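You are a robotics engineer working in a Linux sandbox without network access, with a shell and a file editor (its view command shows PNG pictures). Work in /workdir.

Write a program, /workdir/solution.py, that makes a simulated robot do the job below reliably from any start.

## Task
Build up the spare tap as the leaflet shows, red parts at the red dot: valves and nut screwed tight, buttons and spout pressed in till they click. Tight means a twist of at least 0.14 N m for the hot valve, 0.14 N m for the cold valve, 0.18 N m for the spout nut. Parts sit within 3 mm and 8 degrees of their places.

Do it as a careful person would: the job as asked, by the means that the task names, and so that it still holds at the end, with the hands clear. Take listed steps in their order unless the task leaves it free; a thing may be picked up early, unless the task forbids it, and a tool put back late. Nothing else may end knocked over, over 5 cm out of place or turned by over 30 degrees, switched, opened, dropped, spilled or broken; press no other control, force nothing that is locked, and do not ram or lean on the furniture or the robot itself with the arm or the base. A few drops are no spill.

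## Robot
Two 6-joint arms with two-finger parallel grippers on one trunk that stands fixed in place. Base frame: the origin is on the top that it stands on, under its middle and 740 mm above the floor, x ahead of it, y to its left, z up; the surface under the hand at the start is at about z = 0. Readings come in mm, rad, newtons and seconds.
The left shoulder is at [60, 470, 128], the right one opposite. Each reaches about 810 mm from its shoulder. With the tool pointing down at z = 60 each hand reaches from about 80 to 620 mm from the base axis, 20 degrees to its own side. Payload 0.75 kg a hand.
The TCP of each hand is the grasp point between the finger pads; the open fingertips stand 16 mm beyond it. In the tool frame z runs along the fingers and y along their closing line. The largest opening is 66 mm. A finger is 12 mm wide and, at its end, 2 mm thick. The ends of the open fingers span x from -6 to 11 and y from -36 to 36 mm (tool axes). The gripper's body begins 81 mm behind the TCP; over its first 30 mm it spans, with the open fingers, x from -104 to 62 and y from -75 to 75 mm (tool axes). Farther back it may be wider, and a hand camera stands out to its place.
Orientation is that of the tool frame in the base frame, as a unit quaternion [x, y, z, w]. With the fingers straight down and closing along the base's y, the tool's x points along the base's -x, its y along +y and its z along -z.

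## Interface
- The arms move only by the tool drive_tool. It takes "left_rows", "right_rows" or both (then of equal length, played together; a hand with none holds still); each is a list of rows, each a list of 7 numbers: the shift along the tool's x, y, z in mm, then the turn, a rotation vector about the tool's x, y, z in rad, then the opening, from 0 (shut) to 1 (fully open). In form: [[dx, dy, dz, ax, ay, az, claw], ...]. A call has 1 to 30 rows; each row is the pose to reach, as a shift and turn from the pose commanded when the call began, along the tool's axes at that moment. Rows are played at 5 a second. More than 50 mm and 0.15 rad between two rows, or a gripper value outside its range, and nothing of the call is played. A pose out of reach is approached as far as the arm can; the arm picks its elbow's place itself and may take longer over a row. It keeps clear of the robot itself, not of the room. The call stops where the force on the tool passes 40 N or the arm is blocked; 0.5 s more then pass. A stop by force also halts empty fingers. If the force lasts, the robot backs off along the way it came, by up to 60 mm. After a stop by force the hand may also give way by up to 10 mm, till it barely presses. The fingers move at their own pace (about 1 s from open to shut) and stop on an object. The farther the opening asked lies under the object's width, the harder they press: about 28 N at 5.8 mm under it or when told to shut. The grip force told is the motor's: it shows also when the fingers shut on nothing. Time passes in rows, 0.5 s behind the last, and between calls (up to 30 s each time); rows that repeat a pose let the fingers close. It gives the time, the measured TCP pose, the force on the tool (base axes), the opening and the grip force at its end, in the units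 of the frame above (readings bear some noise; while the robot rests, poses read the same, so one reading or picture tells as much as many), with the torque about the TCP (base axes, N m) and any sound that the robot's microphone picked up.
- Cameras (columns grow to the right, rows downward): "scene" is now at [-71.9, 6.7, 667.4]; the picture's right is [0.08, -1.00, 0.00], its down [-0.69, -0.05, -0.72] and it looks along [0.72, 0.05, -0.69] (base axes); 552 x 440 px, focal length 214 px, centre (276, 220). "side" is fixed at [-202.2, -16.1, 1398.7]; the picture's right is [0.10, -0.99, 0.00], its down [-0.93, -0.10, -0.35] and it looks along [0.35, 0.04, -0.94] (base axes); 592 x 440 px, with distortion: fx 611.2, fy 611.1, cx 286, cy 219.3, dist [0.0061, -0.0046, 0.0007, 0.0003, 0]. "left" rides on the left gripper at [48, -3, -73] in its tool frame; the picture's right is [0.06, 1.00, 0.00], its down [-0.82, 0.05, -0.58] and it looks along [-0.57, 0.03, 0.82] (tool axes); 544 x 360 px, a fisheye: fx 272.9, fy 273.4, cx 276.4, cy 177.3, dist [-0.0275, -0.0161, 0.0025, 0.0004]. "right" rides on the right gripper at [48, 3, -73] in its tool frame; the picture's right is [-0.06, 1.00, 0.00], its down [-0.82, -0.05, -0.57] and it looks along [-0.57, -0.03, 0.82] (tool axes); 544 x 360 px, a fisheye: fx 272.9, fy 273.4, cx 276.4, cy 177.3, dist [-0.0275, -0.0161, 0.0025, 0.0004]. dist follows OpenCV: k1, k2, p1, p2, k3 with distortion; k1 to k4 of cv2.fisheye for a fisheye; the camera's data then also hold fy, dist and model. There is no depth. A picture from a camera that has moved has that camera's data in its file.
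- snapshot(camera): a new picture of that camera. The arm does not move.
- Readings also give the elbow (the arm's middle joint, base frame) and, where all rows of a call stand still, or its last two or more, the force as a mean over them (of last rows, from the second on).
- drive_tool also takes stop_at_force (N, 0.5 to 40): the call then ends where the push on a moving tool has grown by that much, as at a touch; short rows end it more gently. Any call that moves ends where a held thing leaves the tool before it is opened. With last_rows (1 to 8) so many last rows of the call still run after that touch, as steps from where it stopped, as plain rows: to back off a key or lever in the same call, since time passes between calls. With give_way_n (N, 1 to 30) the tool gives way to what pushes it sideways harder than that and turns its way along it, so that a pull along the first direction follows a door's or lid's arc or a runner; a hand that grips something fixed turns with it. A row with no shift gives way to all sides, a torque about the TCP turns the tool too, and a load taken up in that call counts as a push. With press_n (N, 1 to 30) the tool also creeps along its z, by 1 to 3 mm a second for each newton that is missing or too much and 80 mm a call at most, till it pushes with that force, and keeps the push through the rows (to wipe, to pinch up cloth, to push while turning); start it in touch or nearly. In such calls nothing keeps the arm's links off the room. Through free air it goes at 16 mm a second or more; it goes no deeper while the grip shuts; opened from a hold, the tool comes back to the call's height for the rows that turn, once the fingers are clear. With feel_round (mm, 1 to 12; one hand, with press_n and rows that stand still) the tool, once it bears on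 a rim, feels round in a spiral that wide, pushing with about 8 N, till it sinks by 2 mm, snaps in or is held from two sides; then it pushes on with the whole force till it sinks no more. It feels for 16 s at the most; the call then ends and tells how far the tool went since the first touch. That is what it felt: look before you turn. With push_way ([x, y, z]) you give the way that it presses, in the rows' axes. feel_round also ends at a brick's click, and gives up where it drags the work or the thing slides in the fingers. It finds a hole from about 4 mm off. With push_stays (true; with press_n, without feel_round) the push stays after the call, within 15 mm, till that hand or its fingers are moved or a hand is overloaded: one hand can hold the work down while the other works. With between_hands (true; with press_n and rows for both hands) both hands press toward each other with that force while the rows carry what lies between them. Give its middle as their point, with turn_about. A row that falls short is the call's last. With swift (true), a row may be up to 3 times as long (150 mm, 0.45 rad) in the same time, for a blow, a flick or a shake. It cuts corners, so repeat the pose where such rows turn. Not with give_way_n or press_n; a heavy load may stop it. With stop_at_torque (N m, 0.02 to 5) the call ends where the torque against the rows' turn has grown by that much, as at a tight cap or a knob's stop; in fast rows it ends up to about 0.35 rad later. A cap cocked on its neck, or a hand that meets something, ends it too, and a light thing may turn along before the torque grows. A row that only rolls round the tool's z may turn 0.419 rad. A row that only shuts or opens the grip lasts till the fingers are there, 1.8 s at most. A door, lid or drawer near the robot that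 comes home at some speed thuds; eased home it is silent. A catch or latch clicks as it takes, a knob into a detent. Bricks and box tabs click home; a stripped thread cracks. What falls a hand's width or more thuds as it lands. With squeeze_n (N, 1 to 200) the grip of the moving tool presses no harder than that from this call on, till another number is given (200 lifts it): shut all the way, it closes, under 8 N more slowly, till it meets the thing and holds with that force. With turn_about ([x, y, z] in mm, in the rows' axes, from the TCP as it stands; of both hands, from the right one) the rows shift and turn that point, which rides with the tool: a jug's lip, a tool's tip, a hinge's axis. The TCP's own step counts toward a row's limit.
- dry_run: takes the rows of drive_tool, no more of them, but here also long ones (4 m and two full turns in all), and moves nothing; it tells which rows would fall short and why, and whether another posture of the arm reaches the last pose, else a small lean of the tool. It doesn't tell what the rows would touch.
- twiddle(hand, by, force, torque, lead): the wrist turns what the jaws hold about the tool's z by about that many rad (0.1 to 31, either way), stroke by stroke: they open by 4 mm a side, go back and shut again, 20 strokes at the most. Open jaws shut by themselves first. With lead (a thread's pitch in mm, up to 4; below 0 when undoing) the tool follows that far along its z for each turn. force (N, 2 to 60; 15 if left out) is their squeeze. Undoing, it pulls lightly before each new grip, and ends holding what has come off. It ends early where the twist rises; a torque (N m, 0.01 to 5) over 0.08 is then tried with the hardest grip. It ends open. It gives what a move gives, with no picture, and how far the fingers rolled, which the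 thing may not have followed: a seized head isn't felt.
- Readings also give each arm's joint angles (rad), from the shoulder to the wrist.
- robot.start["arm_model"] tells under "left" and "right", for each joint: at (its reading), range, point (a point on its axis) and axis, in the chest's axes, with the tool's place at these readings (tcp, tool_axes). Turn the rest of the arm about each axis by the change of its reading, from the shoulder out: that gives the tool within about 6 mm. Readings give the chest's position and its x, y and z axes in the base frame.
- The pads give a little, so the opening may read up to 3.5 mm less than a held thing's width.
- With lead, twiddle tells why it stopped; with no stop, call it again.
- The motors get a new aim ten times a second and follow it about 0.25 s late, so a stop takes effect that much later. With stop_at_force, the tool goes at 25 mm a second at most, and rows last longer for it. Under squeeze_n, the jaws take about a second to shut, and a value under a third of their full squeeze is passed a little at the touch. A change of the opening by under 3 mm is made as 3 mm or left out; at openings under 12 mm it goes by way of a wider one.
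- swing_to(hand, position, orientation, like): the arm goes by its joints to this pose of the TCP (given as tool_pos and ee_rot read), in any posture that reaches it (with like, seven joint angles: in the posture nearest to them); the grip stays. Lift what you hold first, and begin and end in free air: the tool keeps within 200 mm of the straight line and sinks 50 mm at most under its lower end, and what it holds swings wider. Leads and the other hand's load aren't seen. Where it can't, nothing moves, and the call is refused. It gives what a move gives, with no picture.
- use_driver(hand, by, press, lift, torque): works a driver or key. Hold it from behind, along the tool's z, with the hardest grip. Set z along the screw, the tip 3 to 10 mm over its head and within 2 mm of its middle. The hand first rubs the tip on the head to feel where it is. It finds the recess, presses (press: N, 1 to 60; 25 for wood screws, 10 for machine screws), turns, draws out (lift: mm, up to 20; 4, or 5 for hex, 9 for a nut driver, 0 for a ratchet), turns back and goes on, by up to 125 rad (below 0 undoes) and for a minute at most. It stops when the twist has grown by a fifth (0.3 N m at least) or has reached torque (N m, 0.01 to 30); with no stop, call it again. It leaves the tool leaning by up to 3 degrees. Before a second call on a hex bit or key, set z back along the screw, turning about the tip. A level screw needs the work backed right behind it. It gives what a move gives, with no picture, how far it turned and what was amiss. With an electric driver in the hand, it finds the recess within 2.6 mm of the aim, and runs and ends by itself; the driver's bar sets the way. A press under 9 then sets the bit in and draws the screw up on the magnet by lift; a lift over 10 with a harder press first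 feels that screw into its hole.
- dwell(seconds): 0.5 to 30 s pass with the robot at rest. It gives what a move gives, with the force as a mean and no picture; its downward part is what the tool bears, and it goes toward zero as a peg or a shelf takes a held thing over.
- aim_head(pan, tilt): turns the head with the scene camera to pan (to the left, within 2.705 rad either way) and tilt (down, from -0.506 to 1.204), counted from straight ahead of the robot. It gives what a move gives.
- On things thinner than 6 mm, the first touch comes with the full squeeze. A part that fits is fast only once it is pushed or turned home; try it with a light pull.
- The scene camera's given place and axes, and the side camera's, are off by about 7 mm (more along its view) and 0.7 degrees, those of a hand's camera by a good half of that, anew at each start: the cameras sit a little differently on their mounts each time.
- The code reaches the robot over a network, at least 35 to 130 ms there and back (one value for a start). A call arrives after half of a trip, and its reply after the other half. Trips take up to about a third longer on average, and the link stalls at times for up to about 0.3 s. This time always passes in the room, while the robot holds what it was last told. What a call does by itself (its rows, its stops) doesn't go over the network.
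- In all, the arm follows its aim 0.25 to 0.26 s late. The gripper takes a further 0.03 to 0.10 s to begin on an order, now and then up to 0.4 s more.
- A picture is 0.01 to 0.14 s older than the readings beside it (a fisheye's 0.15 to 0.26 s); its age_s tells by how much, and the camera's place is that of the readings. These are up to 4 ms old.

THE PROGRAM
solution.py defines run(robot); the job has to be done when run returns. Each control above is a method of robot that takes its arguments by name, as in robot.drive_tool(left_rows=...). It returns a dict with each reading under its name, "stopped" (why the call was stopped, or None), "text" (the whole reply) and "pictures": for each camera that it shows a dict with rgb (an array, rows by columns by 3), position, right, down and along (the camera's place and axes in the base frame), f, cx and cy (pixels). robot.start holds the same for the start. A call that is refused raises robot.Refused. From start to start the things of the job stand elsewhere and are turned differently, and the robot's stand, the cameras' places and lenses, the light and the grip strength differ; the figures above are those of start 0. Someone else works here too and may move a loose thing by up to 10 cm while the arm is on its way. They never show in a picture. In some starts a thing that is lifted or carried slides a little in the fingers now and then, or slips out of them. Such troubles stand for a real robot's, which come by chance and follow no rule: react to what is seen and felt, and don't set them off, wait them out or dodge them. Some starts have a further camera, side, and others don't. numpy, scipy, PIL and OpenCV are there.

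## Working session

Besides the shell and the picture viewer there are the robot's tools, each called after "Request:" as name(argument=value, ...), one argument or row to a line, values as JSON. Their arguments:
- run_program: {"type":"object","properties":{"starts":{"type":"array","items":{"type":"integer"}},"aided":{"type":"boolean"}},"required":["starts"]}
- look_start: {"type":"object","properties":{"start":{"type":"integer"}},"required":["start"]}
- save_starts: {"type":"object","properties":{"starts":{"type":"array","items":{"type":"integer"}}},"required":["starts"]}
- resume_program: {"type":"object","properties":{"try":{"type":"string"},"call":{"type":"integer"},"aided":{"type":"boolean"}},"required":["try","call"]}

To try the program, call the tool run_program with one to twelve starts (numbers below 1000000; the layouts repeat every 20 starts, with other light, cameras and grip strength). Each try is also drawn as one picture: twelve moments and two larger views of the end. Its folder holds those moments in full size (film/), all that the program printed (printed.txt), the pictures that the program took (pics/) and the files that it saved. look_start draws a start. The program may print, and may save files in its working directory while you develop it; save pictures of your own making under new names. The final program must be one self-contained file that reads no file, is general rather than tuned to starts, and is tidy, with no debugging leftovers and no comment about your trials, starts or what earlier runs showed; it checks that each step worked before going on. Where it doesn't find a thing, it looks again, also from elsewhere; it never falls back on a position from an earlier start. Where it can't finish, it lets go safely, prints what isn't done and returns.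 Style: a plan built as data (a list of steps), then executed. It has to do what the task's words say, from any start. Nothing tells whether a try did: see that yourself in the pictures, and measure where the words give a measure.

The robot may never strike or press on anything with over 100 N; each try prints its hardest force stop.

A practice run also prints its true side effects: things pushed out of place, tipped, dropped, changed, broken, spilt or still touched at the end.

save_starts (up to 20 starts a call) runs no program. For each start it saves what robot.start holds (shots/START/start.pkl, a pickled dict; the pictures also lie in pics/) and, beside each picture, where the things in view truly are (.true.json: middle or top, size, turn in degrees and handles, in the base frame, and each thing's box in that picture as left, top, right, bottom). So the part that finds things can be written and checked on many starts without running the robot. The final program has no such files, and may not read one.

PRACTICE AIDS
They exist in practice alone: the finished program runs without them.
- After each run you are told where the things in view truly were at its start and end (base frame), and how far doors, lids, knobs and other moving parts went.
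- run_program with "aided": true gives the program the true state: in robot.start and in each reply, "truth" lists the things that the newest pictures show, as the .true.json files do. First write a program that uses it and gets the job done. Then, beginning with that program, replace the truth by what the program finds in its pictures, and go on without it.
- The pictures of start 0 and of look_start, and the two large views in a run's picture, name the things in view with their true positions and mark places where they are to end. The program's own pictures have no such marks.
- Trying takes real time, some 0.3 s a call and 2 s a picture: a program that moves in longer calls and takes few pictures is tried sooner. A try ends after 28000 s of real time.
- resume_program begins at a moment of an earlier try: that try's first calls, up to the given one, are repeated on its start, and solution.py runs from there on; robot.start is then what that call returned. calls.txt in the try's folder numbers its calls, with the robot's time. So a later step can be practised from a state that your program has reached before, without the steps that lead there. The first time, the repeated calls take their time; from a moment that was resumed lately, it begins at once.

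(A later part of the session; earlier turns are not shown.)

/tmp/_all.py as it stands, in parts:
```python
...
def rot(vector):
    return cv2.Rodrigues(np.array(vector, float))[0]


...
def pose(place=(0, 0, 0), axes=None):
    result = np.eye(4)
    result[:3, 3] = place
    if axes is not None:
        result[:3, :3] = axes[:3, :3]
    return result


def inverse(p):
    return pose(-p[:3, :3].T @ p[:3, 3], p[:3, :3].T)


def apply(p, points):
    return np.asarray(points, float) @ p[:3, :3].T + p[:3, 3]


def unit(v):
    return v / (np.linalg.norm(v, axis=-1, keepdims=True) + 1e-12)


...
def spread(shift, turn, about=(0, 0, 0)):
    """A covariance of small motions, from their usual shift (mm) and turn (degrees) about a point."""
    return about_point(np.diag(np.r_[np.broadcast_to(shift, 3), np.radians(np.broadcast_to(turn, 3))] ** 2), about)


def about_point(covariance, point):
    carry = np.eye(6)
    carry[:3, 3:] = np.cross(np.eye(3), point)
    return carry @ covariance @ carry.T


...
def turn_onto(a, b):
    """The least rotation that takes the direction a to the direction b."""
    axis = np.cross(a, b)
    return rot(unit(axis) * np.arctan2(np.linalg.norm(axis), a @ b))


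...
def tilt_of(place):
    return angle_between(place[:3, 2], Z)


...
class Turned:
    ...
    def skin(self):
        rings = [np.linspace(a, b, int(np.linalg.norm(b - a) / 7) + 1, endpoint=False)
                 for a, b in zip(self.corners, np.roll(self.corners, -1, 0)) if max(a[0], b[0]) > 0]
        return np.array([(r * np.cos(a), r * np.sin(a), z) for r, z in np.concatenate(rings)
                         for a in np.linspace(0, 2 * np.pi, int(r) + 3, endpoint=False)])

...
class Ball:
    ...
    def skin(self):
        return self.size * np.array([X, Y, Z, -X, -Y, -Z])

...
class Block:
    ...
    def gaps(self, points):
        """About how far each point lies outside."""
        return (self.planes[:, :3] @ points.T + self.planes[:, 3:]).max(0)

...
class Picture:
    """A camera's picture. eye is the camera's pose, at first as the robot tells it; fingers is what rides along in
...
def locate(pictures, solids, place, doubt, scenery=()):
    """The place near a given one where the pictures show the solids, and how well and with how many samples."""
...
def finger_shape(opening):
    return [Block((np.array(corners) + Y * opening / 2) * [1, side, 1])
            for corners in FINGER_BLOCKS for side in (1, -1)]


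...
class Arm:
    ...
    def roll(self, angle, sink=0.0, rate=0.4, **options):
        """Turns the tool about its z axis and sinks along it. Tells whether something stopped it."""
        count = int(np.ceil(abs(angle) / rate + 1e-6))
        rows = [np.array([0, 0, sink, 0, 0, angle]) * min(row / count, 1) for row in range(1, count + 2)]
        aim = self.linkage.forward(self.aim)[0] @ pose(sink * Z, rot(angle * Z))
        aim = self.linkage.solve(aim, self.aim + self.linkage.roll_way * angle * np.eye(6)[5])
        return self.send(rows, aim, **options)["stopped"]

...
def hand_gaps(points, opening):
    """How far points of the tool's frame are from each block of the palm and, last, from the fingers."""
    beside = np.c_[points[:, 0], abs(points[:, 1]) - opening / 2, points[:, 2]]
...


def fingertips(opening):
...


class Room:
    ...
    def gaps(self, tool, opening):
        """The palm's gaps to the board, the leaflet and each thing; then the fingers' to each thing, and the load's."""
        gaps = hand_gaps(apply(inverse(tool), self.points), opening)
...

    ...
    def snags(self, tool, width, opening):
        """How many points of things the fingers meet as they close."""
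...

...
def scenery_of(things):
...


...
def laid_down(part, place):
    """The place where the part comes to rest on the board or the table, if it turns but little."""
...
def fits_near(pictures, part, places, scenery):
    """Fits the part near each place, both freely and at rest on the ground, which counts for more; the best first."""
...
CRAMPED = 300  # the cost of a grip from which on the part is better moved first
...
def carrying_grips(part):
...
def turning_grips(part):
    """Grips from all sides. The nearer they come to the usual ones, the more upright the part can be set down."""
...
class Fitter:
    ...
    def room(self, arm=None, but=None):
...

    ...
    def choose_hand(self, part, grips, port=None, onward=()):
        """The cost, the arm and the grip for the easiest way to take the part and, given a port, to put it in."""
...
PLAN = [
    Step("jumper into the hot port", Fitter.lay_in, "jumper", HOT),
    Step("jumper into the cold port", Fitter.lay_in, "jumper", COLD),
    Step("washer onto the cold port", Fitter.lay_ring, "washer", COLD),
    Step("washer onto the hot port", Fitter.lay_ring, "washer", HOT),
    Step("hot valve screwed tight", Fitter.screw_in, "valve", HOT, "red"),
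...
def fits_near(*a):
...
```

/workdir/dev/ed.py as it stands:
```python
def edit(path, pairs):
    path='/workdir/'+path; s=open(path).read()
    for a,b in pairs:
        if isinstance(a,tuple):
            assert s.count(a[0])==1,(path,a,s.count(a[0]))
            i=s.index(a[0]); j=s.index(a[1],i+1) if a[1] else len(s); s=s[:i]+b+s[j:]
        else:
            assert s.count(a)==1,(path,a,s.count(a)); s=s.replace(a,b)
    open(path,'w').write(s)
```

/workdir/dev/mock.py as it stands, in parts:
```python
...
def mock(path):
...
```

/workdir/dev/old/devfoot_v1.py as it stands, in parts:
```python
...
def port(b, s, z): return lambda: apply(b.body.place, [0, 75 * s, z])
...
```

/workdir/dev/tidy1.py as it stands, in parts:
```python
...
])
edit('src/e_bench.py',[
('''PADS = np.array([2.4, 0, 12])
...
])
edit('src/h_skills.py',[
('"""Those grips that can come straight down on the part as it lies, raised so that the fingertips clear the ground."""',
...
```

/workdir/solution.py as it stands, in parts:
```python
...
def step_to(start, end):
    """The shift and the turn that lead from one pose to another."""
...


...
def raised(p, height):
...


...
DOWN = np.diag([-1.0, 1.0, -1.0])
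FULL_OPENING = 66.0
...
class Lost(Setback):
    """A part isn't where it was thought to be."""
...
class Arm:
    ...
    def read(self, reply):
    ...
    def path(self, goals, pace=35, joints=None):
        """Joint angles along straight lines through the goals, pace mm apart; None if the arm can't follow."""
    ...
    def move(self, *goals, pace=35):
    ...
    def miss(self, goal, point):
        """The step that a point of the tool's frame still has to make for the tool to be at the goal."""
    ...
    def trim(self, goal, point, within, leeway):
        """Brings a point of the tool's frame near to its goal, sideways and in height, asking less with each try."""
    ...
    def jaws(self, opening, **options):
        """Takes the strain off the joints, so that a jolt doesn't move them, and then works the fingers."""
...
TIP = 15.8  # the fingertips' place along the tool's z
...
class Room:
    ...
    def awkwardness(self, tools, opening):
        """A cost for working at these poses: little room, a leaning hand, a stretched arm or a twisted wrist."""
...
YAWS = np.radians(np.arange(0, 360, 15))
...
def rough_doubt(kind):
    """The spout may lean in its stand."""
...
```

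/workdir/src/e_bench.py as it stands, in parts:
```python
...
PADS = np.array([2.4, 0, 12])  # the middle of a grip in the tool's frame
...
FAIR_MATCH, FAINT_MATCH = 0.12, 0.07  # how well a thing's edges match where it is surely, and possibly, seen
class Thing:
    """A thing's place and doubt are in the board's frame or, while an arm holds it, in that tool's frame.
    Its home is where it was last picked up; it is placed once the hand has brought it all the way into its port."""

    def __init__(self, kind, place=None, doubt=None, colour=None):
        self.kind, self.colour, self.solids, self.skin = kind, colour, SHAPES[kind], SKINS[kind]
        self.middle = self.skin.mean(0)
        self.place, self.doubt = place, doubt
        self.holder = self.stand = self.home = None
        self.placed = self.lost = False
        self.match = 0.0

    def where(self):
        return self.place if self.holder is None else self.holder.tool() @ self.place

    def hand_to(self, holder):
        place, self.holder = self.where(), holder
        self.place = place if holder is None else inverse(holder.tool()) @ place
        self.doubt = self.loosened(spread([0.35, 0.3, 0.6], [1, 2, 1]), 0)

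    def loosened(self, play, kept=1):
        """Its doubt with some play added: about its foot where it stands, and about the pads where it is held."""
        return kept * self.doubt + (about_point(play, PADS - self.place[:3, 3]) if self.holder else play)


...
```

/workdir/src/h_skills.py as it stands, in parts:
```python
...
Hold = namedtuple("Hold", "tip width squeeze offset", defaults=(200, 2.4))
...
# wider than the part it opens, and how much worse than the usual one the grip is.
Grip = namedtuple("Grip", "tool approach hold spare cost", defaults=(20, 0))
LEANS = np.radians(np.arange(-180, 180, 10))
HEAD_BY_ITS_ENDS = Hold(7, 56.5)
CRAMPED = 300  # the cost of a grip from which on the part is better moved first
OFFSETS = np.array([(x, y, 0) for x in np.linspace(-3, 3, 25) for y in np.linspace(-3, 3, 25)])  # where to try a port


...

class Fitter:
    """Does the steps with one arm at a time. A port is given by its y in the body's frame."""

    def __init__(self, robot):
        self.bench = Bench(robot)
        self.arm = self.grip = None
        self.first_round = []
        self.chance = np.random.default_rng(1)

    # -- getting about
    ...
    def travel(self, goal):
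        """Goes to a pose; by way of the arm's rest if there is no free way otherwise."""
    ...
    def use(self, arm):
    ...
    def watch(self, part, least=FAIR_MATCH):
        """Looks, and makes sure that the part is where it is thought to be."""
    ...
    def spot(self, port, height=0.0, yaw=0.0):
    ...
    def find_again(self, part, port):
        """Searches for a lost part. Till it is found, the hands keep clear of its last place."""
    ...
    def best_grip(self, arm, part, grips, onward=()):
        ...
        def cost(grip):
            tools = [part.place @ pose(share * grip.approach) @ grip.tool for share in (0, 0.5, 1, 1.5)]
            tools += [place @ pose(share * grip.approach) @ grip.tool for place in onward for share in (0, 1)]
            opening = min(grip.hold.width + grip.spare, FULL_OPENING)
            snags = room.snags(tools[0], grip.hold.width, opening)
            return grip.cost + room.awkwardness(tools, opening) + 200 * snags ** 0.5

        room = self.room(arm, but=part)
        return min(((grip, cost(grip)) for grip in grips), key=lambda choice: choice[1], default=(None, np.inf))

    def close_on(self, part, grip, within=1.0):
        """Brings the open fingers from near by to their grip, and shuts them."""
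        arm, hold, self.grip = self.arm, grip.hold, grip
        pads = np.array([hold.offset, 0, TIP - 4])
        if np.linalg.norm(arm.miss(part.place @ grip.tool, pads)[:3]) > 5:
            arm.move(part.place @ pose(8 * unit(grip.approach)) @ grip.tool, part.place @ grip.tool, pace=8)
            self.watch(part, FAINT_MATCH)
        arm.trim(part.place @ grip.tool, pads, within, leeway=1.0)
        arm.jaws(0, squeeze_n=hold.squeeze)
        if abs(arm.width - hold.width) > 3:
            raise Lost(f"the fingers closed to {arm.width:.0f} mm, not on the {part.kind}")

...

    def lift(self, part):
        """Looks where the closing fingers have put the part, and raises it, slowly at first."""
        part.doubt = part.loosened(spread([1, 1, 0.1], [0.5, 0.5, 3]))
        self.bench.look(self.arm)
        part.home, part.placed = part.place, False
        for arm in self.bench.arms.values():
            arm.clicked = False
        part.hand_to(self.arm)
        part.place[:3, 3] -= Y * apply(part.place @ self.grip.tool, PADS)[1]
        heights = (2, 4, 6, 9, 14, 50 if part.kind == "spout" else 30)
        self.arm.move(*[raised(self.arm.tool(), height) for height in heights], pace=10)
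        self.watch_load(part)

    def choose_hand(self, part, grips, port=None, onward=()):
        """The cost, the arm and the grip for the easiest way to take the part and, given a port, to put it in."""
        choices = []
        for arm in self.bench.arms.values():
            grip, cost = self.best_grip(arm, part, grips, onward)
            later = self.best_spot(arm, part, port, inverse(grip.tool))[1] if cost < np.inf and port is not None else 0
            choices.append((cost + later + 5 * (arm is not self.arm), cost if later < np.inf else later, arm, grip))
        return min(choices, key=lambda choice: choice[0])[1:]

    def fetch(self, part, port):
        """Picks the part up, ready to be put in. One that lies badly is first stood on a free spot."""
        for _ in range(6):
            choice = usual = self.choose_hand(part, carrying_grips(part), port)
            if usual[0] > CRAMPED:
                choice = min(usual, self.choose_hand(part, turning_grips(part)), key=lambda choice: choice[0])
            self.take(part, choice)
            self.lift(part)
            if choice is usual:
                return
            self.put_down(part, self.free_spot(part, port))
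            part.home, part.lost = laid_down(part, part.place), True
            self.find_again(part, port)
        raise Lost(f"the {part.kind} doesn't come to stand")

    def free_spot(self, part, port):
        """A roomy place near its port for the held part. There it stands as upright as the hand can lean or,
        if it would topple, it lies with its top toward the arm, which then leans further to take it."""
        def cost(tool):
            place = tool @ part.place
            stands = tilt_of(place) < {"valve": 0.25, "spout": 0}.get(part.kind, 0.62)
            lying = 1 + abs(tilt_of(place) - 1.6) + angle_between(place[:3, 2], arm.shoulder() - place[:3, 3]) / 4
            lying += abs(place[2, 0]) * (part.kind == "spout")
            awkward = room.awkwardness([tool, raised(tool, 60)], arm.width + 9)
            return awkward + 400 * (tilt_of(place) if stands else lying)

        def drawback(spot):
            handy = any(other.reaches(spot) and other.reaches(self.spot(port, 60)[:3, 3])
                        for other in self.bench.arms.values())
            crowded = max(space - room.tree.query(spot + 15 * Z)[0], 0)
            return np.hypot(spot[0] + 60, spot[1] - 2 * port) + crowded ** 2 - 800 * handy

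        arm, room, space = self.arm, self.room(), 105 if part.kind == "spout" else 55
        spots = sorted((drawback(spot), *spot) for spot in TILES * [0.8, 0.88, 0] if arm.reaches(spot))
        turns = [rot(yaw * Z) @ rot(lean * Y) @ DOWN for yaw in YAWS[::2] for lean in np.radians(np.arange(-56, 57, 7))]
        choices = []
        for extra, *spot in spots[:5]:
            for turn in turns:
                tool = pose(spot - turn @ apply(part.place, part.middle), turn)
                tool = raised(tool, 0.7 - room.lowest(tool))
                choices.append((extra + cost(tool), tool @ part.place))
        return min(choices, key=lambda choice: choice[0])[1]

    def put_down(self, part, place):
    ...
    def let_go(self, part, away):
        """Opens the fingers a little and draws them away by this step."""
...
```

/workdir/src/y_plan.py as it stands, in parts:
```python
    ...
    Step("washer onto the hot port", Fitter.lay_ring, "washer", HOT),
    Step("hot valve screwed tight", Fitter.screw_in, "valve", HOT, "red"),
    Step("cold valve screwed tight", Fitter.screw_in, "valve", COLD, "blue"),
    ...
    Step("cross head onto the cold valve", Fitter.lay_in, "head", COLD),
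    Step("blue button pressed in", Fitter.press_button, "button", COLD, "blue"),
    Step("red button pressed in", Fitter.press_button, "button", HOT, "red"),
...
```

View /workdir/runs/070_start211/film.png

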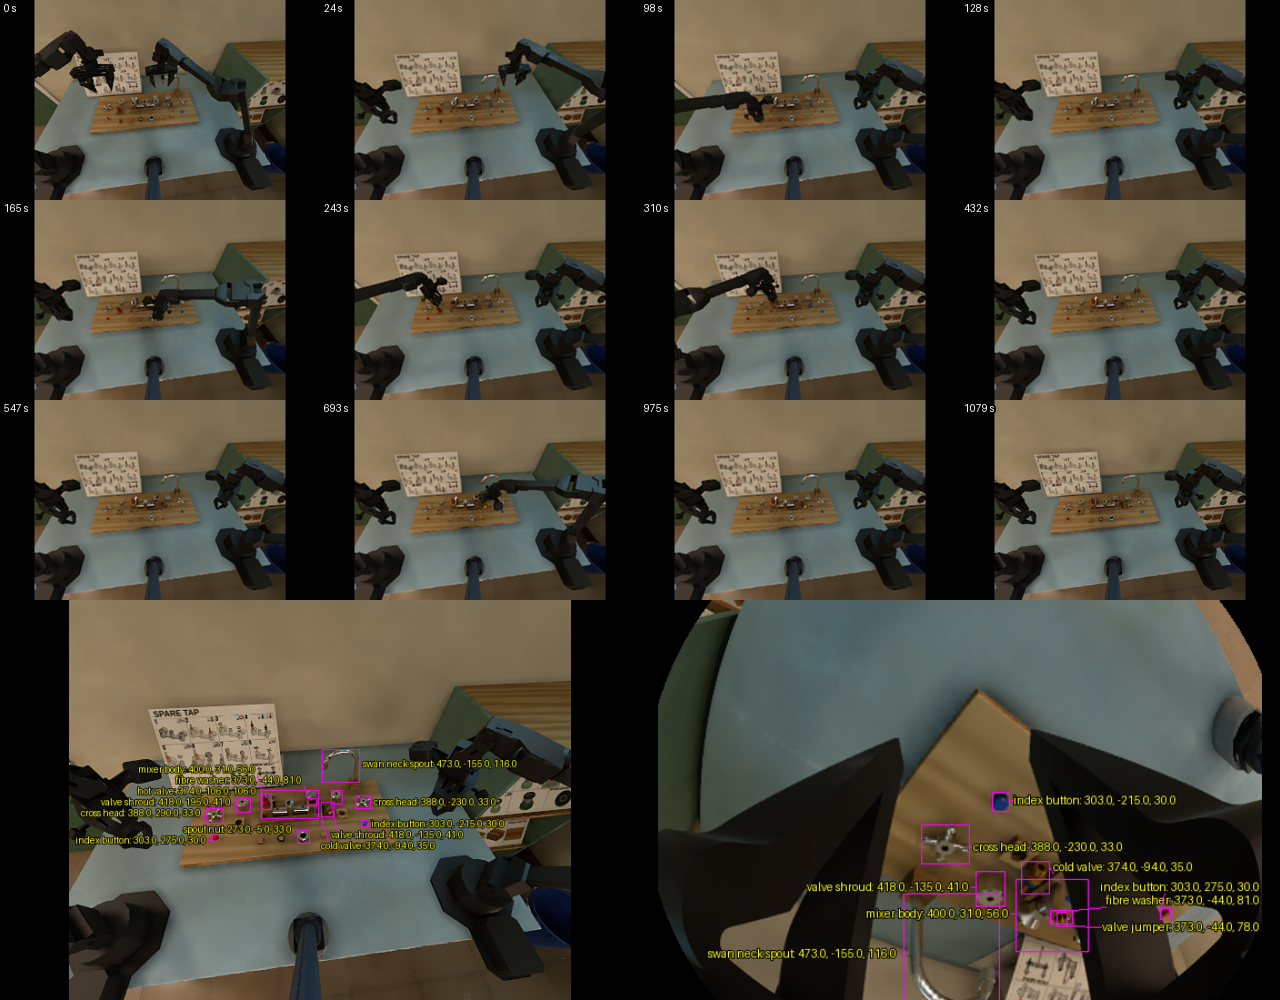

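```bash
cd /workdir/runs/070_start211; ls pics/*.png | tail -62 | xargs -n1 basename | tr '\n' ' '; sed -n '235,300p' calls.txt | awk '{printf "%s:%s:%s ", $1,$2,substr($4,1,2)}'; cat > /workdir/dev/mp.py <<'E'
import sys,cv2,glob,numpy as np
d=glob.glob(f'/workdir/runs/{int(sys.argv[1]):03d}_start{sys.argv[2]}')[0]
ims=[]
for n in sys.argv[3:]:
    f=glob.glob(f'{d}/pics/{int(n):03d}_*.png')[0]; im=cv2.imread(f); g=min(110/np.median(im),2.2); im=np.clip(im*g,0,255).astype('u1')
    cv2.putText(im,f.split('/')[-1],(5,20),0,0.6,(0,255,255),1); ims.append(im)
while len(ims)%3: ims.append(0*ims[0])
cv2.imwrite('/workdir/v/a.png',np.vstack([np.hstack(ims[i:i+3]) for i in range(0,len(ims),3)]))
E
```

```text
297_right.png 301_left.png 303_left.png 305_left.png 307_left.png 311_right.png 313_right.png 315_right.png 318_right.png 320_right.png 339_right.png 341_right.png 343_right.png 345_right.png 348_left.png 350_left.png 352_left.png 355_left.png 358_right.png 360_right.png 362_right.png 365_right.png 367_right.png 386_right.png 388_right.png 390_right.png 392_right.png 395_left.png 397_left.png 399_left.png 401_left.png 405_right.png 407_right.png 409_right.png 411_right.png 413_right.png 432_right.png 434_right.png 436_right.png 438_right.png 441_left.png 444_left.png 446_left.png 448_left.png 451_right.png 453_right.png 455_right.png 458_right.png 460_right.png 478_right.png 480_right.png 482_right.png 484_right.png 488_left.png 490_left.png 492_left.png 494_left.png 497_right.png 499_right.png 501_right.png 504_right.png 506_right.png 235:461.3:sn 236:464.1:dr 237:464.1:sn 238:466.3:dr 239:468.3:dr 240:470.3:dr 241:472.2:dr 242:474.2:dr 243:476.2:dr 244:478.1:dr 245:480.1:dr 246:482.1:dr 247:484.1:dr 248:486.0:dr 249:488.0:dr 250:488.7:dr 251:489.9:dr 252:491.1:dr 253:493.6:dr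 254:500.2:dr 255:500.3:sn 256:503.0:dr 257:503.1:sn 258:505.9:dr 259:505.9:sn 260:508.7:dr 261:508.8:sn 262:512.0:dr 263:515.4:dr 264:515.5:sn 265:518.3:dr 266:518.4:sn 267:521.1:dr 268:521.2:sn 269:524.0:dr 270:524.1:sn 271:546.7:dr 272:550.1:dr 273:550.2:sn 274:553.2:dr 275:553.2:sn 276:556.8:dr 277:556.8:sn 278:577.1:dr 279:577.2:sn 280:580.0:dr 281:580.0:sn 282:582.2:dr 283:584.2:dr 284:586.2:dr 285:588.1:dr 286:590.1:dr 287:592.1:dr 288:594.0:dr 289:596.0:dr 290:598.0:dr 291:599.9:dr 292:601.9:dr 293:603.9:dr 294:604.6:dr 295:605.8:dr 296:607.8:dr 297:610.4:dr 298:616.9:dr 299:617.0:sn 300:619.8:dr 
```

```bash
cd /workdir; python3 dev/mp.py 70 211 358 360 362 365 367 506
```

```text
(no output)
```

View /workdir/v/a.png

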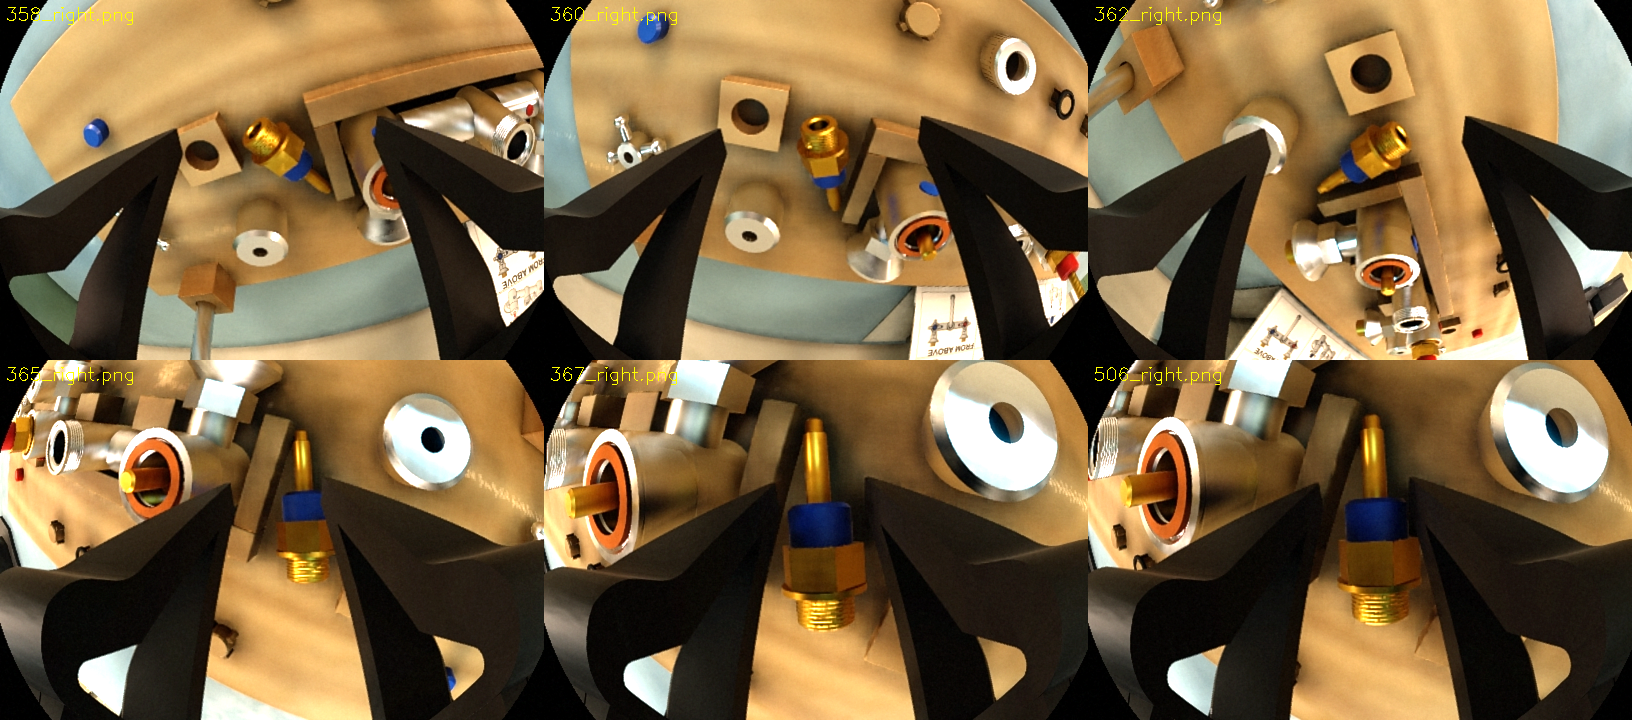

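```bash
cd /workdir; for f in $(grep -l "left the tool" runs/0[5-7]*/printed.txt); do echo "$(dirname $f | sed 's/runs.//') $(cat $f | grep -v '^ \|Traceback\|wall' | sed 's/the \(left\|right\) arm stopped: stopped in row/row/; s/(.*left the tool.*/SLIP/; s/ screwed tight//; s/ pressed in//; s/ \(into\|onto\|over\) the [a-z]* [a-z]*//' | cut -c1-50 | head -7 | tr '\n' '|')"; done | cut -c1-260; cat dev/y2.py dev/y3.py
```

```text
050_start8 c83 washer: row 7 SLIP|c108 washer: no sight of the washer|c133 washer: no sight of the washer|c142 washer: the washer isn't where it was|c142 .py", line 1460, in lay_in|<run_path>.Lost: the washer isn't where it was||
058_start24 c31 seal let go at [-0.4 -0.5 66.5]|c34    L15 est [-0.4 -0.2 62.4] [-0.4 -0. ] m0.13 |c39 setback the fingers closed to 29 mm, not on th|c48 setback the fingers closed to 29 mm, not on th|c56 setback the fingers closed to 29 mm, not on th|c79 wash
059_start25 c111 hot valve: row 7 SLIP|c183 hot valve: something is in the left hand's wa|c213 hot valve: something is in the left hand's wa|c220 hot valve: the valve isn't where it was|c220 ill(fitter, part, port)|<run_path>.Lost: the valve isn't where it was
059_start30 c99 washer: row 5 SLIP|c128 washer: no sight of the washer|c135 washer: no hand reaches the washer|c139 washer: no hand reaches the washer|c139 |<run_path>.Setback: no hand reaches the washer||
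060_start26 c58 washer setback row 6 SLIP|c184 head setback the head isn't where it was|
060_start28 c85 valve setback row 6 SLIP|
064_start40 c42 jumper: the jumper isn't where it was|c212 cold valve: row 10 SLIP|c381 seal: the seal isn't where it was|c604 cross head: row 12 SLIP|c852 done 236 looks|
064_start43 c128 washer: the washer isn't where it was|c475 cross head: row 8 SLIP|c512 cross head: no sight of the head|c703 done 217 looks|
064_start47 c178 cold valve: row 10 SLIP|c665 done 182 looks|
068_start62 c688 spout: dropped on purpose at 0.88|c693 spout: row 6 SLIP|c735 spout: the spout doesn't show in the fingers|c741 spout: the spout doesn't show in the fingers|c747 spout: the spout doesn't show in the fingers|c753 spout: the spout doesn't show i
068_start85 c601 red button: row 4 SLIP|c688 spout: dropped on purpose at 0.88|c715 spout: no hand gets at the spout|c823 done 223 looks|
069_start134 c70 jumper: row 9 SLIP|c573 red button: row 4 SLIP|c663 spout: dropped on purpose at 0.42|c720 spout: no sight of the spout|c767 spout: no sight of the spout|c814 spout: no sight of the spout|c858 spout: row 10 SLIP|
069_start64 c140 hot valve: row 9 SLIP|c634 spout: dropped on purpose at 0.39|c666 spout: the spout isn't where it was|
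070_start211 cold valve: row 6 SLIP|cold valve: something is in the right hand's way|cold valve: something is in the right hand's way|cold valve: something is in the right hand's way|cold valve: something is in the right hand's way|cold valve: something is in 
def experiment(robot):
    f = Fitter(Rec(robot)); b = f.bench; print(time.strftime('%H:%M:%S'))
    body = [t for t in b.robot.truth if t['name'] == 'mixer body'][0]
    ORIGIN[0] = np.array([body['centre'][0] - 37, body['centre'][1], 24.])
    for a in b.arms.values(): b.robot.shot = robot.start['pictures'][a.side]; b.look(a, Picture(b.robot.shot))
    for side in ('right', 'left'):
        a = b.arms[side]; f.use(a)
        for x in (40, -87):
            g = down([x, 165 * a.leftward, 229])
            while a.posture(g) is None: g = pose([0, 10 * a.leftward, 0]) @ g
            f.travel(g); b.look(a)
    b.robot.truth = robot.start['truth']; pickle.dump(robot.start['truth'], open('truth.pkl', 'wb'))
    print([l[:22] for l in LOG if l.startswith('  L')])
def steps(f, spare, hot, first=0, last=99, part=None):
    b = f.bench; _rec = Fitter.recover; count = [0]
    def recover(self, p, port, lost):
        count[0] += 1; checkpoint(f, f'{n}_{count[0]}', spare, hot, p); _rec(self, p, port, lost)
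    Fitter.recover = recover
    for n, step in list(enumerate(PLAN))[first:last]:
        port = step.port * hot
        if part is None:
            checkpoint(f, n, spare, hot)
            part = min((p for p in spare if (p.kind, p.colour) == (step.kind, step.colour)), key=lambda p: abs(p.place[1, 3] - port)); spare.remove(part)
        else:
            def once(f, part, port, skill=step.skill, todo=[1]):
                if todo: todo.pop(); raise Lost('resumed')
                return skill(f, part, port)
            step = step._replace(skill=once)
        say('STEP', n, step.text); FOCUS[0] = part
        carry_out(f, step, part, port); part = None
    checkpoint(f, last, spare, hot); f.withdraw(False); print('done', NL[0], 'looks')
def experiment(robot):
    if RESUME:
        f, spare, hot, part = restore(robot, glob.glob(f'/workdir/runs/{RESUME[0]}*')[0] + f'/ck_{RESUME[1]}.pkl'); FOCUS[0] = part
        return steps(f, spare, hot, int(str(RESUME[1]).split('_')[0]), *(RESUME[2:] or [99]), part=part)
    for t in robot.start.get('truth', []):
        if t['name'] == 'mixer body': ORIGIN[0] = np.array([t['centre'][0] - 37, t['centre'][1], 24.])
    f = Fitter(Rec(robot)); spare = [Thing(step.kind, colour=step.colour) for step in PLAN]
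    hot = f.survey(spare); say('SURVEY', hot, [(t.kind, t.place[:3, 3]) for t in spare])
    steps(f, spare, hot, 0, LAST)
LAST = 99
_travel = Fitter.travel; DROPPED = []
def travel(self, goal):
    part = self.load()
    if part and part.kind == 'spout' and not DROPPED and not (RESUME and '_' in str(RESUME[1])):
        DROPPED.append(1); rng = np.random.default_rng(int(self.bench.robot.start['pictures']['left']['rgb'].sum()))
        path = self.room().route(goal, self.arm.width, 18); share = rng.uniform(0, 0.72)
        self.arm.follow(path[:1 + int(share * len(path))]); self.arm.jaws(24); self.arm.jaws(60); self.arm.jaws(0)
        raise Setback(f'dropped on purpose at {share:.2f}')
    return _travel(self, goal)
Fitter.travel = travel
```

```bash
cd /workdir/dev; export OMP_NUM_THREADS=1 OPENBLAS_NUM_THREADS=1; cat ../runs/070_start211/pics/367_right.json; echo; cat > w1.py <<'E'
from mock import *
import json
f,spare,hot=mock('/workdir/runs/067_start71/ck_5.pkl'); b=f.bench; P=lib._print
v=[t for t in spare if t.kind=='valve'][0]; others=[t for t in b.things if t is not v]
def load(n):
    j=json.load(open(f'/workdir/runs/070_start211/pics/{n}_right.json')); j['rgb']=cv2.imread(f'/workdir/runs/070_start211/pics/{n}_right.png')[...,::-1]
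    p=Picture(j); p.eye=pose([-363,-30.5,-24])@p.eye; return p
def fiteye(p,w,doubt):
    a=b.arms['right']; p.fingers=[(finger_shape(w),inverse(a.mount))]
    solids=[]
    for t in others:
        for s in t.solids: s=copy.copy(s); s.frame=t.place@s.frame; solids.append(s)
    for d in (doubt,doubt/16):
        fd=locate([p],solids,np.eye(4),about_point(d,p.eye[:3,3]+100*p.eye[:3,2])); p.eye=inverse(fd.place)@p.eye
    return fd.match
pics=[];corr=np.eye(4)
for n,w in ((360,66),(358,66),(362,66),(365,30),(367,30)):
    p=load(n); told=p.eye.copy(); p.eye=corr@told; m=fiteye(p,w,spread(14,3) if n==360 else spread(5,2)); corr=p.eye@inverse(told); pics.append(p); P(n,round(m,2))
base=pose([11,-124.5,11],turn_onto(Z,unit(np.array([.94,.33,-.1]))))@pose(-34.6*Z)
fd=fits_near(pics[:4],v,[base@pose(axes=rot(k*Z)) for k in (0,.3,.6)],scenery_of(others))[0]; v.place=fd.place; P(fd.match,v.place[:3,3],v.place[:3,2]*10)
pickle.dump(v.place,open('v211.pkl','wb'))
a=b.arms['right']; f.arm=a; room=f.room(a,but=v)
T=pics[-1].eye@inverse(a.mount); P('actual tips',apply(T,fingertips(28.5)),'z',T[:3,2]*10); P(room.gaps(T,28.5)[-1-len(room.firsts):])
c,a,g=f.choose_hand(v,turning_grips(v)); T=v.place@g.tool; w=g.hold.width+g.spare
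P(c,g.spare,g.cost,'tips',apply(T,fingertips(w)),'z',T[:3,2]*10); P(room.gaps(T,w)[-1-len(room.firsts):],room.snags(T,g.hold.width,w))
E
python3 w1.py
```

```text
{"position": [396.2, -115.5, 131.5], "right": [0.2806, -0.9163, -0.2859], "down": [-0.9179, -0.3433, 0.1994], "along": [-0.2808, 0.2064, -0.9373], "f": 272.9, "cx": 276.4, "cy": 177.3, "fy": 273.4, "dist": [-0.0275, -0.0161, 0.0025, 0.0004], "model": "fisheye", "age_s": 0.226}
360 0.29
358 0.31
362 0.25
365 0.29
367 0.3
0.24070614315567615 [ -19.7 -137.7   15.4] [ 9.1  3.9 -1.3]
actual tips [[  21.7 -135.3    1.2]
 [  11.  -105.8    9.5]
 [  33.  -132.6    5.9]
 [  22.2 -103.    14.2]] z [ 2.9  3.6 -8.9]
[ -2.2   2.   59.5  66.6   0.3 232.2  52.3 326.6  65.6 149.5 252.    5.8 139.2 144.6 150.1   6.3 205.2  60.7 342.3  59.6 160.2  15.   10.5]
1069.3855262871757 9 672.3185307179585 tips [[  15.8 -137.6   -0.1]
 [   4.5 -108.3    8.3]
 [  27.  -134.6    4.5]
 [  15.7 -105.3   12.9]] z [ 2.7  3.6 -8.9]
[ -1.7   3.2  61.6  66.7   2.7 231.1  51.2 326.2  68.5 149.7 252.4   1.6 141.8 147.2 150.4   7.2 207.6  55.6 343.4  55.3 160.5  16.   13.2] 2
```

```bash
cd /workdir/dev; export OMP_NUM_THREADS=1 OPENBLAS_NUM_THREADS=1; cat > w2.py <<'E'
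"""parts at rest against the jig or the body: is there a free grip?"""
from mock import *
kind=sys.argv[1]; N=int(sys.argv[2]); n={'jumper':1,'washer':2,'valve':5,'seal':6,'nut':7,'shroud':8,'head':11,'button':12}[kind]
f,spare,hot=mock(f'/workdir/runs/{os.environ.get("R","067_start71")}/ck_{n}.pkl'); b=f.bench; P=lib._print
v=min([t for t in spare if t.kind==kind],key=lambda t:t.place[1,3]); others=[t for t in b.things if t is not v]; port=PLAN[n].port*hot
def dense(solid):
    if isinstance(solid,Turned):
        rings=np.concatenate([np.linspace(a,c,int(np.linalg.norm(c-a)/2)+1,endpoint=False) for a,c in zip(solid.corners,np.roll(solid.corners,-1,0))])
        return np.array([(r*np.cos(a),r*np.sin(a),z) for r,z in rings for a in np.linspace(0,6.283,int(3*r)+3,endpoint=False)])
    return solid.skin()
own=np.concatenate([apply(s.frame,dense(s)) for s in v.solids])
tree=cKDTree(np.concatenate([apply(t.place@s.frame,dense(s)) for t in others[1:] for s in t.solids]))
def hits(place):
    p=apply(place,own); return min(s.gaps(p).min() for s in b.board.solids[1:])<0 or tree.query(p,distance_upper_bound=2)[0].min()<1.2
def cases(N):
    rng=np.random.default_rng(3)
    while N:
        tilt=rng.choice({'valve':[1.6],'jumper':[0,1.8,1.8],'washer':[0],'seal':[0],'head':[0,3.14]}.get(kind,[0,1.57,3.14]))
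        place=laid_down(v,pose([rng.uniform(-70,70),rng.uniform(-170,-30),30],rot(rng.uniform(0,6.3)*Z)@rot(tilt*Y)@rot(rng.uniform(0,6.3)*Z)))
        if hits(place): continue
        m=apply(place,v.middle); way=unit((np.array([10,-60,0])-m)*[1,1,0]); gap=rng.choice([0,0,2,5])
        for _ in range(200):
            if hits(pose((gap+.5)*way)@place): break
            place=pose(.5*way)@place
        N-=1; yield place
if __name__=='__main__':
  for k,place in enumerate(cases(N)):
    if len(sys.argv)>3 and str(k) not in sys.argv[3:]: continue
    v.place=place; t0=time.time()
    choice=usual=f.choose_hand(v,carrying_grips(v),port)
    if usual[0]>CRAMPED: choice=min(usual,f.choose_hand(v,turning_grips(v)),key=lambda c:c[0])
    c,a,g=choice; line=f'{k} at{apply(place,v.middle)[:2].round()} t{np.degrees(tilt_of(place)):.0f} {c:.0f}'
    if c<np.inf:
        room=f.room(a,but=v); T=place@pose(getattr(g,'shift',0*Z))@g.tool; w=g.hold.width+g.spare
        gap=hand_gaps(apply(inverse(T),np.r_[tree.data,np.concatenate([np.linspace(p,q,80) for s in b.board.solids[1:] for p,q,_ in s.lines])]),w)[-1].min()
        line+=f' own{g.cost:.0f} snag{room.snags(T,g.hold.width,w)} gap{gap:.1f}'
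        if gap>0.3 and len(sys.argv)<4: P('.',end=''); continue
    P(line,f'{time.time()-t0:.0f}s')
E
(python3 w2.py valve 20 > /tmp/v.txt; python3 w2.py jumper 14 > /tmp/j.txt) & (python3 w2.py button 16 > /tmp/b.txt; python3 w2.py head 14 > /tmp/h.txt;  python3 w2.py washer 14 > /tmp/w.txt); wait; tail -n 30 /tmp/[vjbhw].txt
```

```text
==> /tmp/b.txt <==
......6 at[  16. -116.] t89 1177 own738 snag3 gap-2.5 7s
....11 at[  54. -111.] t180 1741 own902 snag8 gap-3.6 20s
12 at[-35. -86.] t89 1078 own646 snag3 gap-2.2 6s
...
==> /tmp/h.txt <==
.1 at[  56. -134.] t180 2964 own754 snag128 gap-8.8 4s
.3 at[-51. -52.] t180 885 own801 snag1 gap-1.9 3s
4 at[  42. -131.] t0 1659 own262 snag58 gap-4.9 6s
5 at[ -49. -124.] t180 1335 own754 snag7 gap-4.1 4s
6 at[  28. -136.] t180 1822 own801 snag33 gap-6.1 4s
7 at[  51. -122.] t0 751 own209 snag7 gap-3.4 5s
......
==> /tmp/j.txt <==
..........10 at[ -32. -107.] t101 1006 own656 snag2 gap-1.7 2s
...
==> /tmp/v.txt <==
0 at[  14. -135.] t102 837 own568 snag1 gap-0.6 7s
...4 at[ -68. -129.] t96 392 own314 snag0 gap-0.2 7s
...........16 at[-42. -58.] t97 1050 own568 snag4 gap-2.6 7s
...
==> /tmp/w.txt <==
..2 at[  58. -119.] t0 1201 own273 snag9 gap-2.7 21s
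3 at[  27. -124.] t0 388 own132 snag0 gap0.1 21s
..........
```

```bash
cd /workdir; export OMP_NUM_THREADS=1 OPENBLAS_NUM_THREADS=1; cp solution.py dev/final_v1.py; python3 - <<'E'
import sys; sys.path.insert(0,'dev')
from ed import edit
edit('src/e_bench.py',[('''    Its home is where it was last picked up; it is placed once the hand has brought it all the way into its port."""''',
'''    Its home is where it was last picked up; it is placed once the hand has brought it all the way into its port.
    Its misses are the tool's poses in the grips that have failed since the last good one."""'''),
('''        self.match = 0.0

    def where''','''        self.match, self.misses = 0.0, []

    def where''')])
edit('src/h_skills.py',[
('''CRAMPED = 300  # the cost of a grip from which on the part is better moved first
''','''CRAMPED = 300  # the cost of a grip from which on the part is better moved first
SNAGGED = 2000  # the least cost of a grip in which the fingers meet something else
'''),
('''class Fitter:
''','''def drawing_grips(part, others):
    """Grips with one wide-open finger just behind the part, best where its closing draws it from the other points."""
    skin, middle, back = apply(part.place, part.skin), apply(part.place, part.middle), inverse(part.place)
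    heights, plan = np.arange(skin[:, 2].min(), skin[:, 2].max() - 2, 4), cKDTree(others[others[:, 2] < 80, :2])
    for yaw, lean, height, aside in product(YAWS, (0, -0.3, 0.3), heights, (0, -8, 8, -18, 18)):
        tool = pose(middle, rot(yaw * Z) @ rot(lean * Y) @ DOWN) @ pose(aside * X - PADS)
        tool = raised(tool, height - apply(tool, fingertips(0))[:, 2].min())
        x, y, z = apply(inverse(tool), skin).T
        met, passed = (y[(abs(x - 3.2) < 5 + margin) & (z < TIP - 2 + margin)] for margin in (0, 3))
        if len(met) > 2 and np.ptp(passed) < 45:
            hold, way = Hold(0, np.ptp(passed) + 2), (FULL_OPENING - np.ptp(passed) - 7) / 2 * tool[:3, 1]
            near = [np.maximum(35 - plan.query((skin + share * way)[:, :2])[0], 0) for share in (0, 0.5, 1)]
            gain = np.mean(2 * near[0] ** 2 - near[1] ** 2 - near[2] ** 2)
            tool = back @ tool @ pose((passed.min() - 2.5 + FULL_OPENING / 2) * Y)
            if gain > 20:
                yield Grip(tool, 45 * back[:3, 2], hold, FULL_OPENING, 6 * abs(aside) + 400 / len(met) - gain)


class Fitter:
'''),
('''            return grip.cost + room.awkwardness(tools, opening) + 200 * snags ** 0.5

        room = self.room(arm, but=part)
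        return min(((grip, cost(grip)) for grip in grips), key=lambda choice: choice[1], default=(None, np.inf))
''','''            repeats = sum(np.linalg.norm(step_to(tools[0], old) * [1, 1, 1, 25, 25, 25]) < 10 for old in part.misses)
            known = grip.cost + 400 * repeats + SNAGGED * snags ** 0.1
            return known + room.awkwardness(tools, opening) if known < best[1] else np.inf

        room, best = self.room(arm, but=part), (None, np.inf)
        for grip in sorted(grips, key=lambda grip: grip.cost):
            if grip.cost < best[1]:
                best = min(best, (grip, cost(grip)), key=lambda choice: choice[1])
        return best
'''),
(('    def close_on(self','    def lift(self'),'''    def reach_for(self, part, choice):
        """Brings the open hand near to its grip, and looks whether the part is still there."""
        cost, arm, grip = choice
        if cost == np.inf:
            raise Lost(f"no hand gets at the {part.kind}")
        self.use(arm)
        arm.opening = min(grip.hold.width + grip.spare, FULL_OPENING)
        self.travel(part.place @ pose(grip.approach) @ grip.tool)
        part.doubt = part.loosened(rough_doubt(part.kind) / 1.5)
        self.watch(part, FAINT_MATCH + 0.02)
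        part.misses.append(part.place @ grip.tool)
        return grip

    def straddle(self, part, grip, within):
        """Brings the open fingers from near by to their grip. Round a loose part, they may stay a little short."""
        arm, pads = self.arm, np.array([grip.hold.offset, 0, TIP - 4])
        if np.linalg.norm(arm.miss(part.place @ grip.tool, pads)[:3]) > 5:
            arm.move(part.place @ pose(8 * unit(grip.approach)) @ grip.tool, part.place @ grip.tool, pace=8)
            self.watch(part, FAINT_MATCH)
        try:
            arm.trim(part.place @ grip.tool, pads, within, leeway=1.0)
        except Setback:
            if part.placed or np.linalg.norm(arm.miss(part.place @ grip.tool, pads)[:3]) > 5:
                raise

    def close_on(self, part, grip, within=1.0):
        self.grip = grip
        self.straddle(part, grip, within)
        self.arm.jaws(0, squeeze_n=grip.hold.squeeze)
        if abs(self.arm.width - grip.hold.width) > 3:
            raise Lost(f"the fingers closed to {self.arm.width:.0f} mm, not on the {part.kind}")
        part.misses.clear()

    def take(self, part, choice):
        self.close_on(part, self.reach_for(part, choice))

    def draw_out(self, part, choice):
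        """Draws a hemmed-in part into the open."""
        grip = self.reach_for(part, choice)
        self.straddle(part, grip, 1.5)
        self.arm.jaws(grip.hold.width)
        self.let_go(part, 50 * Z)

'''),
(('    def fetch(self','    def free_spot'),'''    def fetch(self, part, port):
        """Picks the part up, ready to be put in. One that lies badly is first drawn out, or stood on a free spot."""
        for _ in range(8):
            choice = usual = self.choose_hand(part, carrying_grips(part), port)
            if usual.cost > CRAMPED:
                choice = min(usual, self.choose_hand(part, turning_grips(part)), key=lambda choice: choice.cost)
            grips = list(drawing_grips(part, self.room(but=part).points)) if choice.cost > SNAGGED else []
            drawing = self.choose_hand(part, grips)
            if drawing.cost + SNAGGED / 2 < choice.cost:
                self.draw_out(part, drawing)
            else:
                self.take(part, choice)
                self.lift(part)
                if choice is usual:
                    return
                self.put_down(part, self.free_spot(part, port))
            part.home, part.lost = laid_down(part, part.place), True
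            self.find_again(part, port)
        raise Lost(f"the {part.kind} doesn't come to stand")

'''),
('''        """The cost, the arm and the grip for the easiest way to take the part and, given a port, to put it in."""''',
'''        """The easiest way to take the part and, given a port, to put it in."""'''),
('        return min(choices, key=lambda choice: choice[0])[1:]\n','        return Choice(*min(choices, key=lambda choice: choice[0])[1:])\n'),
('''defaults=(20, 0))
''','''defaults=(20, 0))
Choice = namedtuple("Choice", "cost arm grip")
'''),
])
E
grep -n 'best_grip' src/h_skills.py; cd dev; python3 - <<'E'
s=open('w2.py').read()
s=s.replace("    c,a,g=choice;","    drawn=choice[0]>SNAGGED\n    if drawn: P(f'[{choice[0]:.0f}]',end=''); choice=f.choose_hand(v,list(drawing_grips(v,f.room(but=v).points)))\n    c,a,g=choice;").replace("gap>0.3 and","gap>0.3 and not drawn and").replace("gap{gap:.1f}'","gap{gap:.1f}'+(f' way{T[:2,1]} tip{apply(T,fingertips(0))[:,2].min():.0f} w{g.hold.width:.0f}' if drawn else '')").replace("w=g.hold.width+g.spare","w=min(g.hold.width+g.spare,66)")
s=s.replace("    rng=np.random.default_rng(3)\n","    rng=np.random.default_rng(3)\n    if kind=='valve': yield pickle.load(open('v211.pkl','rb'))\n")
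open('w2.py','w').write(s)
E
(python3 w2.py valve 30 > /tmp/v.txt; python3 w2.py jumper 14 > /tmp/j.txt) & (python3 w2.py button 16 > /tmp/b.txt; python3 w2.py head 14 > /tmp/h.txt;  python3 w2.py washer 14 > /tmp/w.txt); wait; tail -n 30 /tmp/[vjbhw].txt
```

```text
317:    def best_grip(self, arm, part, grips, onward=()):
394:            grip, cost = self.best_grip(arm, part, grips, onward)
583:        grip, _ = self.best_grip(self.arm, part, grips)
592:        grip, _ = self.best_grip(arm, part, [grip_from_above(part.kind, yaw + turn) for turn in (0, np.pi)])
==> /tmp/b.txt <==
.[2491]1 at[  53. -116.] t0 2267 own-653 snag9 gap-2.0 way[-0.5 -0.9] tip8 w20 42s
....[3063]6 at[  16. -116.] t89 -430 own-574 snag0 gap-0.4 way[ 0.9 -0.5] tip4 w20 21s
....[3638]11 at[  54. -111.] t180 inf 27s
[2963]12 at[-35. -86.] t89 -753 own-794 snag0 gap0.2 way[-0.7  0.7] tip8 w16 9s
...
==> /tmp/h.txt <==
.[4395]1 at[  56. -134.] t180 53 own-111 snag0 gap3.4 way[ 0.3 -1. ] tip12 w23 26s
.3 at[-51. -52.] t180 885 own801 snag0 gap0.0 1s
[3383]4 at[  42. -131.] t0 -113 own-175 snag0 gap6.3 way[ 0.5 -0.9] tip8 w12 26s
[3232]5 at[ -49. -124.] t180 -105 own-112 snag0 gap10.4 way[-0.7 -0.7] tip16 w24 4s
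[3635]6 at[  28. -136.] t180 -28 own-95 snag0 gap0.6 way[ 0.5 -0.9] tip8 w24 15s
[2649]7 at[  51. -122.] t0 154 own-140 snag0 gap3.5 way[-0.9 -0.5] tip16 w27 25s
......
==> /tmp/j.txt <==
..........[2867]10 at[ -32. -107.] t101 -408 own-446 snag0 gap2.8 way[-0.5 -0.9] tip-0 w19 4s
...
==> /tmp/v.txt <==
[2930]0 at[   3. -128.] t97 -6 own-31 snag0 gap4.8 way[ 1. -0.] tip16 w45 18s
[2637]1 at[  14. -135.] t102 inf 5s
...5 at[ -68. -129.] t96 392 own314 snag0 gap-0.2 0s
.....[2632]11 at[-42. -61.] t98 -357 own-365 snag0 gap4.4 way[-0.7 -0.7] tip20 w27 5s
.....[2947]17 at[-42. -58.] t97 -341 own-349 snag0 gap4.4 way[-0.7 -0.7] tip20 w28 3s
.....[3955]23 at[  70. -113.] t96 91 own38 snag0 gap1.8 way[-0.9 -0.5] tip16 w44 48s
[2687]24 at[ -37. -112.] t97 -454 own-457 snag0 gap3.0 way[-1.  -0.3] tip20 w17 3s
......
==> /tmp/w.txt <==
..[3007]2 at[  58. -119.] t0 inf 17s
3 at[  27. -124.] t0 388 own132 snag0 gap0.1 14s
..........
```

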